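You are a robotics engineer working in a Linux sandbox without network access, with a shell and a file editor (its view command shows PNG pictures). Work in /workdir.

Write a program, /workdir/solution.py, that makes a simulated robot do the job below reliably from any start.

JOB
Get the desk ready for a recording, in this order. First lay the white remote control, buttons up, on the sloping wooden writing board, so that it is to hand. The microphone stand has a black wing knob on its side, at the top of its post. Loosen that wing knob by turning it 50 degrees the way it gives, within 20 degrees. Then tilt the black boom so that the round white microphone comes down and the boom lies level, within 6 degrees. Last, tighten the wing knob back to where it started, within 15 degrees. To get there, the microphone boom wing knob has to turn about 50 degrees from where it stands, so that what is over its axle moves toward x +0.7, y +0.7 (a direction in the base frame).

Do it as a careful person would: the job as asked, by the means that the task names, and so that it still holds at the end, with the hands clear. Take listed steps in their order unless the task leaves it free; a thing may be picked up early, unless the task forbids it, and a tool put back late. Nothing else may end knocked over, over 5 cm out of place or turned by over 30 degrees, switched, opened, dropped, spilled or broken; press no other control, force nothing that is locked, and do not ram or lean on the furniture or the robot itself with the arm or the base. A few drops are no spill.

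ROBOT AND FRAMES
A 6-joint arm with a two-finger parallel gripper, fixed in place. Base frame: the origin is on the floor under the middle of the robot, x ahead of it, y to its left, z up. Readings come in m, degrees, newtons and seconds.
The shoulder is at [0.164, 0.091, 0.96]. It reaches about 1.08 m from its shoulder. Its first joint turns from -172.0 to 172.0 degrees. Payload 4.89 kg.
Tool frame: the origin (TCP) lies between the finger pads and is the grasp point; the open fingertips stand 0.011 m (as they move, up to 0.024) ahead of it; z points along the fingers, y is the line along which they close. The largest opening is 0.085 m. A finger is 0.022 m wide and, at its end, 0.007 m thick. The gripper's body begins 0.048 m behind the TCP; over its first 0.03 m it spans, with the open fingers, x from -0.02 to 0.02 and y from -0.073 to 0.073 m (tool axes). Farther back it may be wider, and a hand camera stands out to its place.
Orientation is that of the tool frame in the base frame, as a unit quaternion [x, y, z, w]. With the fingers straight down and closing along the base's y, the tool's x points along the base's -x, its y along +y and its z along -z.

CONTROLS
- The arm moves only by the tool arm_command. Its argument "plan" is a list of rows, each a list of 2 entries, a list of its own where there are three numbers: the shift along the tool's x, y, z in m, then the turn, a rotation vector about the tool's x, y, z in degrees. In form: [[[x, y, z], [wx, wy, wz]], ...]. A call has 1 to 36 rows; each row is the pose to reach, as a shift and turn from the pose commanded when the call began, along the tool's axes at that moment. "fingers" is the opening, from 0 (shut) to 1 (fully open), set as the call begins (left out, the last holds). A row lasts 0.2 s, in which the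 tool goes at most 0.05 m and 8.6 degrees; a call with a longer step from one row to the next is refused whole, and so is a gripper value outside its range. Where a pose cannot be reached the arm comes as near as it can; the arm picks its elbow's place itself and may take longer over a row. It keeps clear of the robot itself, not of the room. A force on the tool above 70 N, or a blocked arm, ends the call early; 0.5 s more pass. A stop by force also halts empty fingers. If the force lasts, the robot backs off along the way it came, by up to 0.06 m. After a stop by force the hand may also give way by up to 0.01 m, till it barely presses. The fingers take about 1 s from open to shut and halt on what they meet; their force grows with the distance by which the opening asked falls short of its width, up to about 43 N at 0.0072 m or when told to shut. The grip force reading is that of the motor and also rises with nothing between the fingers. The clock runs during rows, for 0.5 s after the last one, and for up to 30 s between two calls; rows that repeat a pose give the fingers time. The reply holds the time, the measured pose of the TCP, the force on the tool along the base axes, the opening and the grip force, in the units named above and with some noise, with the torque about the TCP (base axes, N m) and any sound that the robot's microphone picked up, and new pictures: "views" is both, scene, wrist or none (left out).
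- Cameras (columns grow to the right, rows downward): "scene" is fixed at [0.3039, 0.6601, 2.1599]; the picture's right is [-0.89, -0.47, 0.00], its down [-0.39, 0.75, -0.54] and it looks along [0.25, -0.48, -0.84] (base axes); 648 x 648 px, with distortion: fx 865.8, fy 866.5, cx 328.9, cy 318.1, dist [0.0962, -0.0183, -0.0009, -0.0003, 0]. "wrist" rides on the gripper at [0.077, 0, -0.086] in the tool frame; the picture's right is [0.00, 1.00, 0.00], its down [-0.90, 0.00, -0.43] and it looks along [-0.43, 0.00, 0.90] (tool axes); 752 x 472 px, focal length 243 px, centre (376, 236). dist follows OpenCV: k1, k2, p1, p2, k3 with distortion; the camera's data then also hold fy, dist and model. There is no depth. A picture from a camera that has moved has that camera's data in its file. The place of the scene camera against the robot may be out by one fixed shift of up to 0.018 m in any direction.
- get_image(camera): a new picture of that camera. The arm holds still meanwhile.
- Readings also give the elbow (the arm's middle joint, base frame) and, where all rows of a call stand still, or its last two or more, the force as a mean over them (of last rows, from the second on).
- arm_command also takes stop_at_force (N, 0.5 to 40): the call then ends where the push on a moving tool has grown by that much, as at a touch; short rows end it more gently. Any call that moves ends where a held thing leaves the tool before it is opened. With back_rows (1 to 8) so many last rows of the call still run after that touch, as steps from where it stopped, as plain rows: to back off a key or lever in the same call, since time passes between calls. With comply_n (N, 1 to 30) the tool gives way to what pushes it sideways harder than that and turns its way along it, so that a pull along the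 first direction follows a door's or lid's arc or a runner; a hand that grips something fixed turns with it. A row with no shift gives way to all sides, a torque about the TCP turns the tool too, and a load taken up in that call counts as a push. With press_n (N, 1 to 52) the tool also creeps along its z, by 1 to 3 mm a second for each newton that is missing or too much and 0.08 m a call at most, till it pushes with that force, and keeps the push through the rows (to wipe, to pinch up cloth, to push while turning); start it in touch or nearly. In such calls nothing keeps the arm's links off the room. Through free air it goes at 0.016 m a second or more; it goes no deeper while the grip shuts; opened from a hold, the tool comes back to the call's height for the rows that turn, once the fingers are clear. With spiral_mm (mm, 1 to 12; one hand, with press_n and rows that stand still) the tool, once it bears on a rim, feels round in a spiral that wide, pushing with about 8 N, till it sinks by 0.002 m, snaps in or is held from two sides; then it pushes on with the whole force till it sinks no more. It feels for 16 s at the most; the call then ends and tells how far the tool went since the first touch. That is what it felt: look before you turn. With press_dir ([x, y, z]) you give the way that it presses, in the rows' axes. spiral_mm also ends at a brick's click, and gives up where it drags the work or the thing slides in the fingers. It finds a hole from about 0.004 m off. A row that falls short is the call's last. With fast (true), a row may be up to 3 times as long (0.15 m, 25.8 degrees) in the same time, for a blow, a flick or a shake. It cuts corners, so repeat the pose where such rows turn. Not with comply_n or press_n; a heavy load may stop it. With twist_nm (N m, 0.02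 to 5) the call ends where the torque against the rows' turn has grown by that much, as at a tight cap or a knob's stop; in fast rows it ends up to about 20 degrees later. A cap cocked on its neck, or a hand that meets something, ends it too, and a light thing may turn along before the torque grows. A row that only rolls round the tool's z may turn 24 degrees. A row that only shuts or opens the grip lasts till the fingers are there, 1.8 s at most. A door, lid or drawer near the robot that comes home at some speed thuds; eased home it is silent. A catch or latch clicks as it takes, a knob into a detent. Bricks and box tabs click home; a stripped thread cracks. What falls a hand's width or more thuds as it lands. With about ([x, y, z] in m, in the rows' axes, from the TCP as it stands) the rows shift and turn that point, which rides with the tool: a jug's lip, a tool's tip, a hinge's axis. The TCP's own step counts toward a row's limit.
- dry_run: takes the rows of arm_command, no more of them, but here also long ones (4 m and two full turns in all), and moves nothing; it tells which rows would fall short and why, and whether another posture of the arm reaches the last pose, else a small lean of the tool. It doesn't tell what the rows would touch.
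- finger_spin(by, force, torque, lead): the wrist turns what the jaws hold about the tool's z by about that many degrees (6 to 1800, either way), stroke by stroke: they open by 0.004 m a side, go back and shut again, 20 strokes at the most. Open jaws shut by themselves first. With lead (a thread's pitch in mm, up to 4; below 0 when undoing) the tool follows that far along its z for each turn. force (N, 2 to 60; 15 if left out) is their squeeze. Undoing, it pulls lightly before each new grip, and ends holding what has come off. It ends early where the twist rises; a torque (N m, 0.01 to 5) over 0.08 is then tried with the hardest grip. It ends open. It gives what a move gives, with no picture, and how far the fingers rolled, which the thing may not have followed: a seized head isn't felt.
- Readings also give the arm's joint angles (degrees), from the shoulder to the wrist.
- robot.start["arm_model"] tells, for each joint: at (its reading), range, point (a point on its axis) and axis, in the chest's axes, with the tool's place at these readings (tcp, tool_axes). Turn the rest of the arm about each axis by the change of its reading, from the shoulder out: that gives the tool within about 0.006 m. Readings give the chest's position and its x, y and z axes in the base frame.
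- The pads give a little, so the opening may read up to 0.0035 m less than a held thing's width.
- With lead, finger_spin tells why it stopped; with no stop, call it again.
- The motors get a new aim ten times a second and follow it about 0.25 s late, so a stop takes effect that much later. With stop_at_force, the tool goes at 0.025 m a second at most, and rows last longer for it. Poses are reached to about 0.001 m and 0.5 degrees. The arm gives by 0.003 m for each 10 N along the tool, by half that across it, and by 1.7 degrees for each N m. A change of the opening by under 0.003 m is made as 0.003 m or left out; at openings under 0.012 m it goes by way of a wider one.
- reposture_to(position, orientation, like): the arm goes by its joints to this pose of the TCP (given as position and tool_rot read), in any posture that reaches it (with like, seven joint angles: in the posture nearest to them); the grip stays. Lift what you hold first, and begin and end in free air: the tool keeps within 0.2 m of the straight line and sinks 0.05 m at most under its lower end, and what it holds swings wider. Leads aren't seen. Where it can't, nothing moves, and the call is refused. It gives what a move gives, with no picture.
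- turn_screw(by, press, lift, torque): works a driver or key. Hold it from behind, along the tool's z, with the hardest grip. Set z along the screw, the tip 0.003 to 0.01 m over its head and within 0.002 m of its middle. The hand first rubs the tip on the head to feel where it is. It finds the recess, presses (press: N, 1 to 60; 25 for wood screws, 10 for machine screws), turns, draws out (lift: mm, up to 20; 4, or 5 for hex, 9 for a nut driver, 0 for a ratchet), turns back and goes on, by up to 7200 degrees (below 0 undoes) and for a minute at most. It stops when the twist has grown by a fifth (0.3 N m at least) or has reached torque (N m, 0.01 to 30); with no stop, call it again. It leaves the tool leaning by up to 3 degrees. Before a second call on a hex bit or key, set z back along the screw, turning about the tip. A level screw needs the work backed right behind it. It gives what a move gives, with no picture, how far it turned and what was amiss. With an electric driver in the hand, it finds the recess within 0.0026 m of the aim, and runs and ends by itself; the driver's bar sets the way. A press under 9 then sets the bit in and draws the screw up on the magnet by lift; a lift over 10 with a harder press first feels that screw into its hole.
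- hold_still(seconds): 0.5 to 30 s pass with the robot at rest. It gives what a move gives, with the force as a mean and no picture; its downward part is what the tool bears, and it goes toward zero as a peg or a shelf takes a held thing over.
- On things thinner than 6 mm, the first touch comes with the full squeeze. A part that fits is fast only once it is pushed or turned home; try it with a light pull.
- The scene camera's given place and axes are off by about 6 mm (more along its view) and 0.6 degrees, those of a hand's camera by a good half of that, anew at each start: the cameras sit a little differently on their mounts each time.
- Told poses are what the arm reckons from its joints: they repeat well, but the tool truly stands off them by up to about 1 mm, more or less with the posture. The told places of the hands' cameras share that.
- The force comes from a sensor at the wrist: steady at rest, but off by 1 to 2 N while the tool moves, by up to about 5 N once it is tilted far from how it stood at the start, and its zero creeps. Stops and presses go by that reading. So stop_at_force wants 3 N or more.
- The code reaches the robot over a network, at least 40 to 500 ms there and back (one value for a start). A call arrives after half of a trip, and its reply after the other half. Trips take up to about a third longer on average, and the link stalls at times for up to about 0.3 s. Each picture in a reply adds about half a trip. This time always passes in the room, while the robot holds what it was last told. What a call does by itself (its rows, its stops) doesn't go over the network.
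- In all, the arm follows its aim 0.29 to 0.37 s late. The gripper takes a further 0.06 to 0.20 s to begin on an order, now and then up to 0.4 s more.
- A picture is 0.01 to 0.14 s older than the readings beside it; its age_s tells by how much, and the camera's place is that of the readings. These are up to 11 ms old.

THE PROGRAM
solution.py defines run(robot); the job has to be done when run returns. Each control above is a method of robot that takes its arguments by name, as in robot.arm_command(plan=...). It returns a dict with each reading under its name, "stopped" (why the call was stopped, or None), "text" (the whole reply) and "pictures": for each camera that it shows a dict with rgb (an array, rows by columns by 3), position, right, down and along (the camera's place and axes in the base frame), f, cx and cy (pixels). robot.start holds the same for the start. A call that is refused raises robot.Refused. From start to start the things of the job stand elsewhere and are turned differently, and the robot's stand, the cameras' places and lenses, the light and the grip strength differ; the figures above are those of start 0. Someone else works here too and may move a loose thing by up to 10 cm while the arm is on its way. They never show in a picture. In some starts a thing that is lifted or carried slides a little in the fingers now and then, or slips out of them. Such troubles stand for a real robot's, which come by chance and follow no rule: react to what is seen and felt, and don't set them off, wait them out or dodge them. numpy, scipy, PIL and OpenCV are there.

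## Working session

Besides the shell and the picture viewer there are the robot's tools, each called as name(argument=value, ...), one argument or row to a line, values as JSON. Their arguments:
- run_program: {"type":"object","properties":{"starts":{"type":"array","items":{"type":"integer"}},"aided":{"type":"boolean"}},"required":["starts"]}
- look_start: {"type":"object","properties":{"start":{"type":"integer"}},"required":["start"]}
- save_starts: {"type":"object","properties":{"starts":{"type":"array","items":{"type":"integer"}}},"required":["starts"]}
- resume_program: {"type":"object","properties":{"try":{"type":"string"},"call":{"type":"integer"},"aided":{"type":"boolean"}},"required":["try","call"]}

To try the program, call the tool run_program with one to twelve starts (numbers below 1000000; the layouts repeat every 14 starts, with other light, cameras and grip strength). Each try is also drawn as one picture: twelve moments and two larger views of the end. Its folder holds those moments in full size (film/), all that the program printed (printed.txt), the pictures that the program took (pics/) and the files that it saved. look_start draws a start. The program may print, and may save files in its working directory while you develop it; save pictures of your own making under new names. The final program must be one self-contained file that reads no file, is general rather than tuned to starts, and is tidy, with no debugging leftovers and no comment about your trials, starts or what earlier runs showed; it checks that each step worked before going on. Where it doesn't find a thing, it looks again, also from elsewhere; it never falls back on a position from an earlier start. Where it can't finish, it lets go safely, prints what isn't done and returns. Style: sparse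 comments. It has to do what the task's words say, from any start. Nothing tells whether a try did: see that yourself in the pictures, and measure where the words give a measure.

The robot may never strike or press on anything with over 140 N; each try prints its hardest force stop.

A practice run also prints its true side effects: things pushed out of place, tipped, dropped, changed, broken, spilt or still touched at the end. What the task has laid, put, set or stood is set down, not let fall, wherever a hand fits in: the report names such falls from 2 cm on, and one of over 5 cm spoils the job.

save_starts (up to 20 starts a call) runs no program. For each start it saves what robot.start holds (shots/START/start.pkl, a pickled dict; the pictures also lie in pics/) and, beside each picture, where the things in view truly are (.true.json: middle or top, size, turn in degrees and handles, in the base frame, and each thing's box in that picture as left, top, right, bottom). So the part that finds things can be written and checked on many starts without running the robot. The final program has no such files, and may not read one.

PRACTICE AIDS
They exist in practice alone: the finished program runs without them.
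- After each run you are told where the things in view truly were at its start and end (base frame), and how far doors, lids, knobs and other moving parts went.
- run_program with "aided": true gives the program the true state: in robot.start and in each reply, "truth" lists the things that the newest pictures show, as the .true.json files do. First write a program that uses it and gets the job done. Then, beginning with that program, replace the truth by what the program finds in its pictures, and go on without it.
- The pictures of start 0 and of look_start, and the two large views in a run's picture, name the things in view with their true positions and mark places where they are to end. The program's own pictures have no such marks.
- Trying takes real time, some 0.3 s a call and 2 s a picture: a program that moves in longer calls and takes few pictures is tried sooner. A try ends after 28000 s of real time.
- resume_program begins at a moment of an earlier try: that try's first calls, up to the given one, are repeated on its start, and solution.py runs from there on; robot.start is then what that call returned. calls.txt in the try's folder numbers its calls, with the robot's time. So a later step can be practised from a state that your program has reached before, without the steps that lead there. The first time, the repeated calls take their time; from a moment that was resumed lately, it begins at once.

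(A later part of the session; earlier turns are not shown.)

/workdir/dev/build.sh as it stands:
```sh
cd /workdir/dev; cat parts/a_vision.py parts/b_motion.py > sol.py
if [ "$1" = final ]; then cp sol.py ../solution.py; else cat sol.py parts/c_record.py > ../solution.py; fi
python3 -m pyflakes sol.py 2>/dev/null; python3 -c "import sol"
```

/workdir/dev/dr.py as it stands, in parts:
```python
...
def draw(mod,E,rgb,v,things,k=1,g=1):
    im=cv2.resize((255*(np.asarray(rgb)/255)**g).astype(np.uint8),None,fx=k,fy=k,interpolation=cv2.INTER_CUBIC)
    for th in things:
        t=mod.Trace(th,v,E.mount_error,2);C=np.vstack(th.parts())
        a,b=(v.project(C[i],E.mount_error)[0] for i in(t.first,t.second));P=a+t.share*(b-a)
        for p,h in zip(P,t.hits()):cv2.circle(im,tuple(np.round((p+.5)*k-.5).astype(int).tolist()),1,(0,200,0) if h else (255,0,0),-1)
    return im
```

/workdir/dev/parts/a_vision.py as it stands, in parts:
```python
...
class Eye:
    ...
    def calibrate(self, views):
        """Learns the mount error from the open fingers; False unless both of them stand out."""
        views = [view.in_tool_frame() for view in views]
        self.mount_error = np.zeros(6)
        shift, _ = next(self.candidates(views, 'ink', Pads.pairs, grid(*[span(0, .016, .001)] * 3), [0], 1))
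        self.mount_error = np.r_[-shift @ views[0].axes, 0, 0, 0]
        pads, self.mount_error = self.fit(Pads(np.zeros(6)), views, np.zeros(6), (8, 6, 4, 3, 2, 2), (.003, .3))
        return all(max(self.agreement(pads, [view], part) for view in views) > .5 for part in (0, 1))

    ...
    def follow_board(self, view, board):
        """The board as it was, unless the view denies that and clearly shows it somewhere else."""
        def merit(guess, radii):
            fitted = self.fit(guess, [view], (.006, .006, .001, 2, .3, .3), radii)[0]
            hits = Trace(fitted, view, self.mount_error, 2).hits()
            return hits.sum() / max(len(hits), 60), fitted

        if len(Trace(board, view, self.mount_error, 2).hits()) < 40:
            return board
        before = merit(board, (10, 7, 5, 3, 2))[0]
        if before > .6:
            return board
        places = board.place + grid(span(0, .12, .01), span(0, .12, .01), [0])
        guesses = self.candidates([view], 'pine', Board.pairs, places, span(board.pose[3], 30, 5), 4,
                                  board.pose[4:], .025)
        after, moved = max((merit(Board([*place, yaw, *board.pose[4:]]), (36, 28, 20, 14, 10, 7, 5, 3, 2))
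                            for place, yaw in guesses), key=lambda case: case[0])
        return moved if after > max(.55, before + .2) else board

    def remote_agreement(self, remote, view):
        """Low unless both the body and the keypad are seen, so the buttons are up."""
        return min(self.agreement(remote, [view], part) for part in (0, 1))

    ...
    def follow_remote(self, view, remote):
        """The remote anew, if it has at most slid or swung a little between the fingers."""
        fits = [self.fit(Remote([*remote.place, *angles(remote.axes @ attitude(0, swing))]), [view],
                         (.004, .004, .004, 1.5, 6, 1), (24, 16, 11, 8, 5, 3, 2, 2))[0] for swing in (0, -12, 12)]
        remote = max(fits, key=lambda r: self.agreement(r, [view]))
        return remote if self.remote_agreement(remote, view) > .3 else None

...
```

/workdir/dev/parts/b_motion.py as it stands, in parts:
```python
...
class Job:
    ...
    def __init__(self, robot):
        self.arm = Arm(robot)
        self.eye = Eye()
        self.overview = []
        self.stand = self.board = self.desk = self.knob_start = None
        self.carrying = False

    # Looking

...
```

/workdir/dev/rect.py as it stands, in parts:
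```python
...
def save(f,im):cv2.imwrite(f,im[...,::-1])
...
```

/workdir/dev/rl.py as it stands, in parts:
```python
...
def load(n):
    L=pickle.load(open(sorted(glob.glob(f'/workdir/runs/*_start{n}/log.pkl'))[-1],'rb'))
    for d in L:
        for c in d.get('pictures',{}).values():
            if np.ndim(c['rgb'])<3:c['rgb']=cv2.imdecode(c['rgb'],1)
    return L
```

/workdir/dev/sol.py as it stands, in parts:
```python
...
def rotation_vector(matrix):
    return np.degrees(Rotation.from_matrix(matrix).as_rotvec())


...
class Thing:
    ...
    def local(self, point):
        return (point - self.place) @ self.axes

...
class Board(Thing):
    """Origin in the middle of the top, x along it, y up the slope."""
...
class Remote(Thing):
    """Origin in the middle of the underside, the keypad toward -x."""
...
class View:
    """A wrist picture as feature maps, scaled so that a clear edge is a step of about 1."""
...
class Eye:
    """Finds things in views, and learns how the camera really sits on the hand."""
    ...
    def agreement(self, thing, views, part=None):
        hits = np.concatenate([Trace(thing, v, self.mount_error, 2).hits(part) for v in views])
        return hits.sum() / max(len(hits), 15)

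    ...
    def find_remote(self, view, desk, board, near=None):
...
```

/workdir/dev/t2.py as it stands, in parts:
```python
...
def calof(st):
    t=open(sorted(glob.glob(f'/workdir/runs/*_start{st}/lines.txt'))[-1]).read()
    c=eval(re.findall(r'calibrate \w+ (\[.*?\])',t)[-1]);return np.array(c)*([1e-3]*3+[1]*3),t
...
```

```bash
cd /workdir/dev; sed -i 's/Pool(4)/Pool(2)/' t2.py; python3 t2.py 102 103 104 105 106 107 108 109
```

```text
102 5 grip_rem pred [0.6, 0.98] tight [0.57, 0.99] [-0.3  0.2  0.2] wide [0.59, 0.84] [ 0.3  0.3 -0.3] [-0.  -0.2 -0.1]
102 6 set_fing pred [0.51, 0.63] tight [0.43, 0.97] [-0.5  0.7  0. ] wide [0.48, 0.87] [ 0.1  0.8 -0.4] [ 0.2 -0.3 -0.1]
102 8 hop<carr pred [0.53, 0.56] tight [0.52, 1.0] [-0.3  0.7  0.2] wide [0.64, 0.76] [ 0.7  0.6 -0.5] [ 0.2 -0.5  0.1]
102 10 hop<carr pred [0.57, 0.68] tight [0.5, 1.0] [-0.4  0.5  0.1] wide [0.67, 0.71] [ 0.9  0.4 -0.6] [ 0.3 -0.5  0.1]
102 12 hop<carr pred [0.51, 0.52] tight [0.43, 1.0] [-0.2  0.2 -0.2] wide [0.6, 0.68] [ 0.9  0.6 -0.8] [ 0.3 -0.4  0.3]
102 14 hop<carr pred [0.54, 0.59] tight [0.37, 1.0] [-0.3  0.7  0.2] wide [0.55, 0.7] [ 1.1  0.6 -0.6] [ 0.4 -0.6  0.3]
103 6 grip_rem pred [0.63, 0.99] tight [0.51, 1.0] [-0.2  0.3  0.2] wide [0.56, 0.78] [ 0.6  0.4 -0.2] [-0.1 -0.3  0. ]
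103 7 set_fing pred [0.54, 0.95] tight [0.43, 0.96] [-0.2  0.4  0.2] wide [0.61, 0.66] [ 1.   0.1 -0.5] [ 0.1 -0.3  0.4]
103 9 hop<carr pred [0.41, 0.99] tight [0.38, 1.0] [-0.1  0.4  0.3] wide [0.56, 0.71] [ 1.1  0.2 -0.4] [ 0.1 -0.6  0.5]
103 11 hop<carr pred [0.5, 0.97] tight [0.56, 0.96] [0.2 0.1 0.1] wide [0.6, 0.71] [ 1.   0.  -0.4] [ 0.1 -0.4  0.3]
103 13 hop<carr pred [0.54, 0.99] tight [0.52, 0.99] [-0.   0.2  0.2] wide [0.62, 0.7] [ 1.   0.  -0.5] [ 0.1 -0.3  0.3]
103 14 hop<carr pred [0.5, 0.98] tight [0.43, 1.0] [-0.1  0.3  0.2] wide [0.58, 0.71] [ 0.9  0.1 -0.5] [ 0.  -0.3  0.4]
103 15 hop<carr pred [0.54, 0.99] tight [0.53, 1.0] [0.1 0.1 0.2] wide [0.7, 0.74] [ 1.3 -0.1 -0.6] [ 0.1 -0.5  0.1]
104 5 grip_rem pred [0.61, 0.86] tight [0.67, 0.99] [-0.2 -0.1  0. ] wide [0.64, 0.99] [ 0.1 -0.3 -0.1] [-0.4 -0.1  0.2]
104 6 set_fing pred [0.47, 0.68] tight [0.55, 0.79] [ 0.2 -0.3 -0.1] wide [0.58, 0.91] [ 0.3 -0.5 -0.1] [-0.1 -0.1  0.3]
104 8 hop<carr pred [0.45, 0.68] tight [0.57, 0.98] [-0.1 -0.7  0. ] wide [0.57, 0.98] [ 0.  -0.8 -0. ] [-0.2 -0.1  0. ]
104 10 hop<carr pred [0.54, 0.78] tight [0.57, 1.0] [-0.  -0.6  0.3] wide [0.52, 1.0] [-0.2 -0.6  0.4] [ 0.1 -0.  -0.4]
104 11 hop<carr pred [0.36, 0.67] tight [0.55, 1.0] [-0.1 -0.4  0.3] wide [0.53, 0.95] [ 0.1 -0.6  0.2] [-0.4 -0.1  0.4]
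104 12 hop<carr pred [0.46, 0.72] tight [0.49, 1.0] [-0.2 -0.3  0.3] wide [0.54, 0.74] [ 0.3 -0.4 -0. ] [ 0.  -0.   0.4]
105 6 grip_rem pred [0.7, 0.98] tight [0.53, 1.0] [0.3 0.3 0.2] wide [0.54, 1.0] [0.2 0.4 0.3] [ 0.2 -0.   0. ]
105 7 set_fing pred [0.36, 0.45] tight [0.48, 0.84] [ 0.4 -0.3  0.2] wide [0.68, 0.58] [ 2.1 -0.6 -1.1] [ 0.3 -0.6  0.2]
105 9 hop<carr pred [0.38, 0.48] tight [0.41, 0.92] [ 0.5 -0.3  0.3] wide [0.67, 0.7] [ 1.9 -0.5 -0.6] [ 0.4 -0.6  0.3]
105 10 hop<carr pred [0.36, 0.49] tight [0.48, 0.94] [ 0.5 -0.3  0.4] wide [0.69, 0.67] [ 1.6 -0.6 -0.2] [ 0.3 -0.4  0.4]
105 12 hop<carr pred [0.33, 0.49] tight [0.46, 0.98] [ 0.6 -0.2  0.4] wide [0.67, 0.7] [ 2.1 -0.4 -0.5] [ 0.5 -0.7  0.3]
105 13 hop<carr pred [0.38, 0.55] tight [0.45, 0.95] [ 0.6 -0.1  0.4] wide [0.71, 0.69] [ 1.9 -0.3 -0.5] [ 0.4 -0.6  0.3]
105 14 hop<carr pred [0.27, 0.12] tight [0.29, 0.18] [-0.7  0.  -0.3] wide [0.78, 0.66] [-2.1 -0.7 -2.2] [ 0.3 -0.  -0. ]
106 6 grip_rem pred [0.69, 0.98] tight [0.68, 0.99] [0.  0.  0.2] wide [0.66, 0.77] [ 0.6 -0.1 -0. ] [ 0.2 -0.4  0.3]
106 7 set_fing pred [0.44, 0.88] tight [0.56, 0.97] [ 0.2 -0.1  0.3] wide [0.59, 0.8] [ 0.6 -0.3  0.2] [ 0.1 -0.4  0.3]
106 9 hop<carr pred [0.49, 0.94] tight [0.58, 0.8] [0.4 0.2 0.2] wide [0.6, 0.73] [ 1.2  0.1 -0.3] [-0.2 -0.8  0.2]
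106 11 hop<carr pred [0.49, 0.96] tight [0.56, 0.82] [ 0.5 -0.1  0.3] wide [0.57, 0.79] [ 0.7 -0.   0.2] [-0.  -0.7  0.3]
106 15 view<car pred [0.42, 0.83] tight [0.53, 0.93] [ 0.4 -0.1  0.3] wide [0.53, 0.74] [ 0.9 -0.2  0.1] [ 0.3 -0.6  0.4]
106 16 hop<carr pred [0.6, 0.89] tight [0.56, 0.77] [ 0.2 -0.3  0.1] wide [0.56, 0.76] [ 0.3 -0.3  0. ] [-0.1 -0.2  0.2]
106 17 hop<carr pred [0.47, 0.64] tight [0.58, 0.75] [ 0.2 -0.2  0. ] wide [0.59, 0.73] [ 0.4 -0.1 -0.1] [ 0.2 -1.   0.2]
106 19 hop<carr pred [0.5, 0.83] tight [0.46, 1.0] [-0.3 -0.   0.5] wide [0.61, 0.77] [ 0.7 -0.2  0.2] [ 0.2 -1.3  0.1]
107 9 grip_rem pred [0.51, 0.76] tight [0.6, 1.0] [0.6 0.2 0.5] wide [0.66, 0.78] [ 1.5  0.1 -0.1] [-0.1 -0.7  0.4]
107 10 set_fing pred [0.4, 0.55] tight [0.46, 0.96] [0.4 0.4 0.6] wide [0.62, 0.7] [ 1.5  0.2 -0. ] [ 0.1 -0.6  0.3]
107 12 hop<carr pred [0.29, 0.2] tight [0.66, 0.25] [-1.  -0.  -0.9] wide [0.66, 0.9] [-1.5  0.3 -1.8] [ 0.2 -0.6 -0.3]
107 14 hop<carr pred [0.24, 0.19] tight [0.6, 0.31] [-1.   0.1 -1.1] wide [0.68, 0.8] [-1.9 -0.3 -1.6] [ 0.2 -0.2 -0.7]
107 15 hop<carr pred [0.04, 0.15] tight [0.13, 0.16] [ 0.2  0.6 -0.1] wide [0.62, 0.71] [-5.   0.1 -3.6] [ 0.3 -0.6 -0.1]
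107 16 hop<carr pred [0.05, 0.16] tight [0.19, 0.26] [ 0.3  0.1 -0.2] wide [0.63, 0.7] [-5.   0.1 -3.7] [ 0.3 -0.5 -0.1]
108 6 grip_rem pred [0.52, 1.0] tight [0.42, 1.0] [-0.2  0.1  0.1] wide [0.4, 1.0] [-0.2  0.1  0.1] [-0.1  0.   0.1]
108 11 grip_rem pred [0.44, 0.88] tight [0.45, 1.0] [0.2 0.1 0.4] wide [0.53, 1.0] [0.4 0.5 0.3] [-0.1 -0.4  0.2]
108 22 grip_rem pred [0.46, 1.0] tight [0.52, 1.0] [ 0.1 -0.1  0.4] wide [0.45, 1.0] [0.1 0.1 0.5] [-0.2 -0.3  0.1]
108 27 grip_rem pred [0.44, 0.68] tight [0.45, 1.0] [-0.1 -0.3  0.4] wide [0.4, 1.0] [-0.3 -0.4  0.6] [-0.2 -0.2  0.2]
108 32 grip_rem pred [0.52, 0.76] tight [0.48, 1.0] [-0.1  0.4  0.4] wide [0.44, 1.0] [-0.3  0.4  0.5] [-0.  -0.   0.1]
109 5 grip_rem pred [0.53, 0.99] tight [0.46, 1.0] [-0.2  0.   0.1] wide [0.71, 0.76] [ 1.1 -0.1 -0.6] [ 0.2 -0.9  0.4]
109 6 set_fing pred [0.55, 0.97] tight [0.45, 0.97] [-0.  -0.   0.1] wide [0.5, 0.84] [ 0.7  0.1 -0.3] [-0.  -0.6  0.1]
109 8 hop<carr pred [0.39, 1.0] tight [0.33, 1.0] [-0.2  0.2  0.1] wide [0.63, 0.73] [ 1.6  0.2 -0.7] [ 0.  -1.3  0.3]
109 10 hop<carr pred [0.45, 1.0] tight [0.36, 1.0] [-0.2  0.   0.2] wide [0.67, 0.73] [ 1.5 -0.1 -0.6] [ 0.4 -1.1  0.2]
109 12 hop<carr pred [0.53, 1.0] tight [0.53, 1.0] [ 0.1  0.1 -0. ] wide [0.65, 0.78] [ 1.2 -0.  -0.7] [ 0.  -0.9  0.2]
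109 13 hop<carr pred [0.49, 1.0] tight [0.47, 1.0] [0.1 0.  0. ] wide [0.65, 0.77] [ 1.4 -0.  -0.9] [ 0.  -1.   0.1]
109 14 hop<carr pred [0.5, 1.0] tight [0.51, 1.0] [0.  0.2 0.1] wide [0.7, 0.75] [ 1.3  0.1 -0.6] [ 0.2 -0.9  0.2]
```

```bash
cd /workdir/dev; cat > t3.py <<'E'
import sol,rl,re,glob,numpy as np,sys,time
from t2 import calof
np.set_printoptions(precision=1,suppress=True,linewidth=200)
def one(st):
    out=[]
    L=rl.load(st);E=sol.Eye();E.mount_error,t=calof(st)
    rem=None;last=None
    for l in t.splitlines():
        m=re.match(r'(\d+) t',l)
        if m:last=int(m[1]);continue
        a=re.findall(r'\[.*?\]',l);s=l.strip()
        if s.startswith('find_stand ['):desk=eval(a[0])[2]-.272
        if s.startswith('find_board ['):board=sol.Board(eval(a[0])+eval(a[1]))
        if s.startswith('follow_remote ['):rem=sol.Remote(eval(a[0])+eval(a[1]))
        if s.startswith('read_knob ['):E.mount_error=np.array(eval(a[-1]))*([1e-3]*3+[1]*3)
        if s.startswith('find_remote'):
            v=sol.View(L[last]);t0=time.time()
            r=E.find_remote(v,desk,board,None if L[last]['tag'].startswith('search') else rem.place)
            if a:rem=sol.Remote(eval(a[0])+eval(a[1]))
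            out.append(f"{st} {last} {L[last]['tag'][:8]} {time.time()-t0:.1f}s "+('NONE' if r is None else f"{[round(float(E.agreement(r,[v],p)),2) for p in(0,1)]} {rem.local(r.place)*1e3} {sol.rotation_vector(rem.axes.T@r.axes)}"))
    return out
if __name__=='__main__':
    from multiprocessing import Pool
    for o in Pool(2).map(one,[int(a) for a in sys.argv[1:]]):print('\n'.join(o[:11]))
E
python3 t3.py 102 103 104 105 106 107 108 109; grep -h -B1 "follow_board" ../runs/008*/lines.txt | cut -c1-150;  grep -H -m1 "find_board" ../runs/008*/lines.txt; grep -H calibrate ../runs/008*/lines.txt
```

```text
102 2 search<s 0.7s [1.0, 0.72] [ 0.1 -0.  -0. ] [ 0. -0.  0.]
102 3 grip_rem 0.1s [0.87, 1.0] [ 0.  -0.  -0.1] [0.  0.  0.1]
102 4 grip_rem 0.1s [0.77, 1.0] [ 0.   0.  -0.1] [ 0.  0. -0.]
102 18 look_bac 0.1s [0.9, 0.9] [ 0.4  0.2 -0.5] [ 0.  -0.1 -0.1]
102 63 search<f 0.6s [0.97, 0.72] [ 0.2  0.4 -0. ] [-0.  -0.1  0. ]
103 3 search<s 0.7s [1.0, 0.8] [-0.   0.1  0.1] [-0.  -0.1  0. ]
103 4 grip_rem 0.1s [0.89, 1.0] [-0.1  0.1 -0. ] [-0.1 -0.   0.1]
103 5 grip_rem 0.1s [0.79, 1.0] [ 0.1  0.1 -0.1] [-0.1 -0.   0.1]
103 19 look_bac 0.1s [0.93, 0.88] [-0.1  0.   0. ] [-0.   0.1  0. ]
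103 64 search<f 0.6s [1.0, 0.8] [-0.4  0.4 -0.2] [-0.   0.1  0. ]
104 2 search<s 0.6s [1.0, 0.78] [ 0.1 -0.5  0. ] [ 0.  0. -0.]
104 3 grip_rem 0.1s [0.9, 1.0] [-0.1 -0.1 -0.1] [ 0.  -0.  -0.1]
104 4 grip_rem 0.1s [0.79, 1.0] [-0.1 -0.1 -0.1] [-0.1 -0.  -0. ]
104 16 look_bac 0.1s [0.94, 0.88] [-0.  -0.2 -0. ] [ 0. -0. -0.]
104 61 search<f 0.6s [1.0, 0.8] [-0.8  0.  -0.2] [-0.1  0.   0. ]
105 3 search<s 0.6s [1.0, 0.86] [-0.1  0.2  0. ] [0. 0. 0.]
105 4 grip_rem 0.1s [0.88, 1.0] [ 0.   0.1 -0. ] [-0.  -0.   0.1]
105 5 grip_rem 0.1s [0.76, 1.0] [0.1 0.1 0. ] [ 0.  -0.1  0. ]
105 18 look_bac 0.1s [0.93, 0.88] [0.  0.2 0. ] [-0. -0.  0.]
105 63 search<f 0.6s [0.8, 0.82] [ 0.4 -0.2  0.1] [ 0.1 -0.1 -0.1]
106 3 search<s 0.6s [1.0, 0.89] [0.3 0.3 0.1] [-0.  -0.  -0.1]
106 4 grip_rem 0.1s [0.88, 1.0] [0.2 0.  0.1] [ 0.  -0.1 -0.1]
106 5 grip_rem 0.1s [0.78, 1.0] [0.1 0.  0.1] [-0.  -0.1 -0. ]
106 23 look_bac 0.1s [0.64, 0.88] [0.2 0.2 0. ] [ 0. -0. -0.]
106 68 search<f 0.6s [0.98, 0.85] [ 0.1 -0.6  0.2] [ 0. -0.  0.]
107 6 search<s 0.6s [1.0, 0.89] [-0.6  0.2 -0.1] [-0.   0.1 -0.1]
107 7 grip_rem 0.1s [0.89, 1.0] [-0.   0.1  0. ] [ 0.   0.  -0.1]
107 8 grip_rem 0.1s [0.82, 1.0] [ 0.5  0.1 -0.2] [-0.2 -0.5  0. ]
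107 20 look_bac 0.1s [0.93, 0.83] [-0.2  0.1 -0.1] [-0.1 -0.  -0. ]
107 65 search<f 0.7s [1.0, 0.86] [-0.4 -0.5  0.1] [-0.1  0.   0.1]
108 3 search<s 0.6s [1.0, 0.78] [0.1 0.8 0.1] [ 0.  -0.1  0.1]
108 4 grip_rem 0.1s [0.91, 1.0] [0.2 0.2 0.1] [ 0. -0.  0.]
108 5 grip_rem 0.1s [0.78, 1.0] [ 0.2  0.1 -0. ] [ 0.1 -0.1 -0. ]
108 8 look_bac 0.1s [0.89, 0.98] [0.1 0.3 0.2] [-0.  0.  0.]
108 9 grip_rem 0.1s [0.9, 1.0] [0.2 0.2 0.1] [-0.  -0.1  0.1]
108 10 grip_rem 0.1s [0.79, 1.0] [0.2 0.1 0. ] [-0.2 -0.3  0.1]
108 13 look_bac 0.1s [0.88, 0.93] [0.2 0.2 0.1] [-0.  -0.1  0. ]
108 14 grip_rem 0.1s [0.86, 1.0] [0.1 0.1 0. ] [-0.  -0.1  0. ]
108 15 grip_rem 0.1s [0.81, 1.0] [ 0.6  0.3 -0. ] [ 0.2 -0.5  0.1]
108 19 search<f 0.6s [1.0, 0.72] [0.1 0.8 0.1] [0.1 0.  0. ]
108 20 grip_rem 0.1s [0.84, 1.0] [0.1 0.1 0.1] [-0.  0.  0.]
109 2 search<s 0.6s [1.0, 0.84] [ 0.  -0.1 -0.1] [0. 0. 0.]
109 3 grip_rem 0.1s [0.9, 1.0] [ 0.  -0.  -0.1] [-0.  0.  0.]
109 4 grip_rem 0.1s [0.8, 1.0] [ 0.7  0.  -0.3] [-0.1 -0.7  0.1]
109 18 look_bac 0.1s [0.96, 0.91] [-0.1 -0.1  0.1] [ 0.   0.1 -0. ]
109 63 search<f 0.6s [1.0, 0.74] [ 0.6 -0.3  0.2] [ 0. -0. -0.]
    follow_remote None
    follow_board [1.007, -0.2288, 0.7493] [310.0, 0.3, 10.4] [0.79]
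--
    follow_remote [0.7927, -0.1971, 0.7521] [-51.3, 0.7, 9.9] [0.68]
    follow_board [0.9714, -0.3353, 0.7482] [308.5, 0.1, 10.0] [0.75]
../runs/008_start102/lines.txt:    find_board [1.0011, -0.2179, 0.7492] [310.3, 0.3, 10.4] [0.81, 0.8]
../runs/008_start103/lines.txt:    find_board [0.9555, -0.3247, 0.7461] [325.5, -0.0, 10.2] [0.79, 0.81]
../runs/008_start104/lines.txt:    find_board [0.9382, -0.2323, 0.7474] [309.3, -0.0, 10.0] [0.92, 0.75]
../runs/008_start105/lines.txt:    find_board [0.9026, -0.3566, 0.7468] [322.0, -0.1, 10.0] [0.65, 0.79]
../runs/008_start106/lines.txt:    find_board [1.0124, -0.3689, 0.7485] [313.8, -0.2, 10.3] [0.83, 0.69]
../runs/008_start107/lines.txt:    find_board [0.9618, -0.3286, 0.7483] [308.7, 0.1, 9.9] [0.83, 0.73]
../runs/008_start108/lines.txt:    find_board [1.0733, -0.3609, 0.7509] [314.8, 0.4, 9.9] [0.61, 0.92]
../runs/008_start109/lines.txt:    find_board [1.0275, -0.3547, 0.7479] [322.9, -0.8, 10.1] [0.83, 0.75]
../runs/008_start102/lines.txt:    calibrate True [-1.1, 0.8, -0.5, -0.0, 0.1, 0.1] [0.8, 0.62]
../runs/008_start103/lines.txt:    calibrate True [-1.1, 1.9, 1.7, -0.0, 0.1, 0.1] [0.8, 0.57]
../runs/008_start104/lines.txt:    calibrate True [3.8, 2.4, 2.7, -0.1, 0.1, 0.3] [0.81, 0.7]
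../runs/008_start105/lines.txt:    calibrate True [-3.1, 0.3, -8.4, -0.0, 0.1, 0.1] [0.78, 0.64]
../runs/008_start106/lines.txt:    calibrate True [2.3, 1.6, 4.9, -0.1, 0.0, -0.0] [0.82, 0.52]
../runs/008_start107/lines.txt:    calibrate False [0.1, -2.0, -0.1, -0.0, 0.0, 0.0] [0.81, 0.46]
../runs/008_start107/lines.txt:    calibrate False [-0.0, -2.0, -0.2, -0.0, 0.0, -0.0] [0.79, 0.22]
../runs/008_start107/lines.txt:    calibrate False [0.0, -2.0, -0.1, -0.0, 0.0, 0.0] [0.74, 0.0]
../runs/008_start107/lines.txt:    calibrate False [0.1, -1.9, -0.1, -0.0, 0.0, 0.0] [0.81, 0.26]
../runs/008_start107/lines.txt:    calibrate True [0.2, -2.0, -0.2, -0.0, -0.0, -0.0] [0.67, 0.83]
../runs/008_start108/lines.txt:    calibrate True [0.6, 2.1, 7.4, 0.0, -0.0, -0.1] [0.82, 0.58]
../runs/008_start109/lines.txt:    calibrate True [-2.2, 0.7, 5.7, -0.0, 0.1, 0.1] [0.82, 0.55]
```

```bash
cd /workdir/dev; grep -H "_board" ../runs/008_start10[27]/lines.txt; cat > t4.py <<'E'
import sol,rl,dr,re,numpy as np,cv2
from t2 import calof
from PIL import Image
ims=[]
for st in (102,107):
    L=rl.load(st);E=sol.Eye();E.mount_error,t=calof(st);b0=None
    for l in t.splitlines():
        m=re.match(r'(\d+) t',l)
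        if m:last=int(m[1]);continue
        a=re.findall(r'\[.*?\]',l);s=l.strip()
        if s.startswith('find_board [') and b0 is None:b0=sol.Board(eval(a[0])+eval(a[1]))
        if s.startswith('follow_board ['):
            b=sol.Board(eval(a[0])+eval(a[1]));v=sol.View(L[last]);rgb=L[last]['pictures']['wrist']['rgb']
            ims.append(np.hstack([dr.draw(sol,E,rgb,v,[x]) for x in(b0,b)]))
Image.fromarray(np.vstack(ims)).save('o.png')
E
python3 t4.py
```

```text
../runs/008_start102/lines.txt:    find_board [1.0011, -0.2179, 0.7492] [310.3, 0.3, 10.4] [0.81, 0.8]
../runs/008_start102/lines.txt:    follow_board [1.007, -0.2288, 0.7493] [310.0, 0.3, 10.4] [0.79]
../runs/008_start102/lines.txt:62 t174 search<find_board_and_remote p[0.5997, -0.1698, 1.2827] F[0.3, 0.1, -0.8] w0.0853 0.0 PIC  
../runs/008_start102/lines.txt:63 t177 search<find_board_and_remote p[0.5296, 0.0802, 1.2798] F[0.0, -0.9, -0.2] w0.0853 0.0 PIC  
../runs/008_start102/lines.txt:    find_board [0.9991, -0.2191, 0.749] [310.1, 0.1, 10.3] [0.8, 0.58]
../runs/008_start107/lines.txt:    find_board [0.9618, -0.3286, 0.7483] [308.7, 0.1, 9.9] [0.83, 0.73]
../runs/008_start107/lines.txt:    follow_board [0.9714, -0.3353, 0.7482] [308.5, 0.1, 10.0] [0.75]
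../runs/008_start107/lines.txt:64 t193 search<find_board_and_remote p[0.602, -0.1705, 1.281] F[-0.1, 0.1, -0.8] w0.0853 0.1 PIC  
../runs/008_start107/lines.txt:65 t196 search<find_board_and_remote p[0.5297, 0.0798, 1.28] F[0.4, -0.6, -1.0] w0.0853 0.0 PIC  
../runs/008_start107/lines.txt:    find_board [0.9633, -0.3285, 0.7486] [308.7, 0.1, 10.0] [0.83, 0.72]
```

View /workdir/dev/o.png

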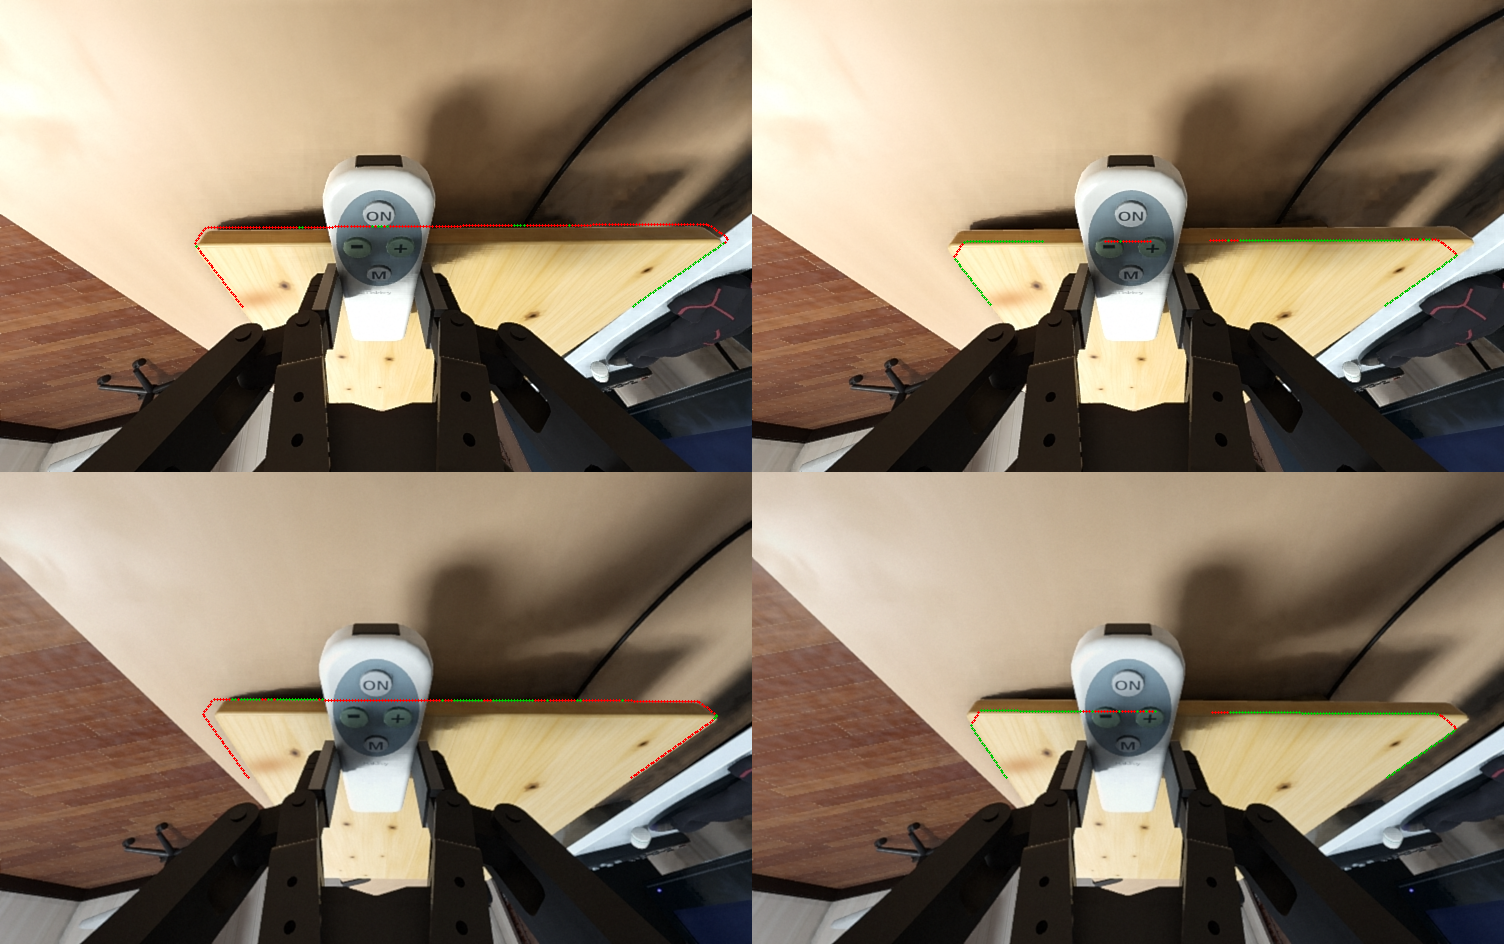

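```bash
cd /workdir/dev; python3 - <<'E'
s=open('parts/a_vision.py').read()
s=s.replace("""        return moved if after > max(.55, before + .2) else board
""","""        far = np.linalg.norm(moved.place - board.place) > .018
        return moved if far and after > max(.55, before + .2) else board
""")
s=s.replace("for view in views) > .5 for part in (0, 1))","for view in views) > .4 for part in (0, 1))")
s=s.replace("""        remote = max(fits, key=lambda r: self.agreement(r, [view]))
        return remote if self.remote_agreement(remote, view) > .3 else None""","""        remote = max(fits, key=lambda r: self.agreement(r, [view]))
        return remote if self.remote_agreement(remote, view) > .25 else None""")
open('parts/a_vision.py','w').write(s)
s=open('parts/b_motion.py').read()
s=s.replace("        self.carrying = False\n\n    # Looking","        self.carrying = self.at_side = False\n\n    # Looking")
open('parts/b_motion.py','w').write(s)
E
sh build.sh
```

```text
(no output)
```

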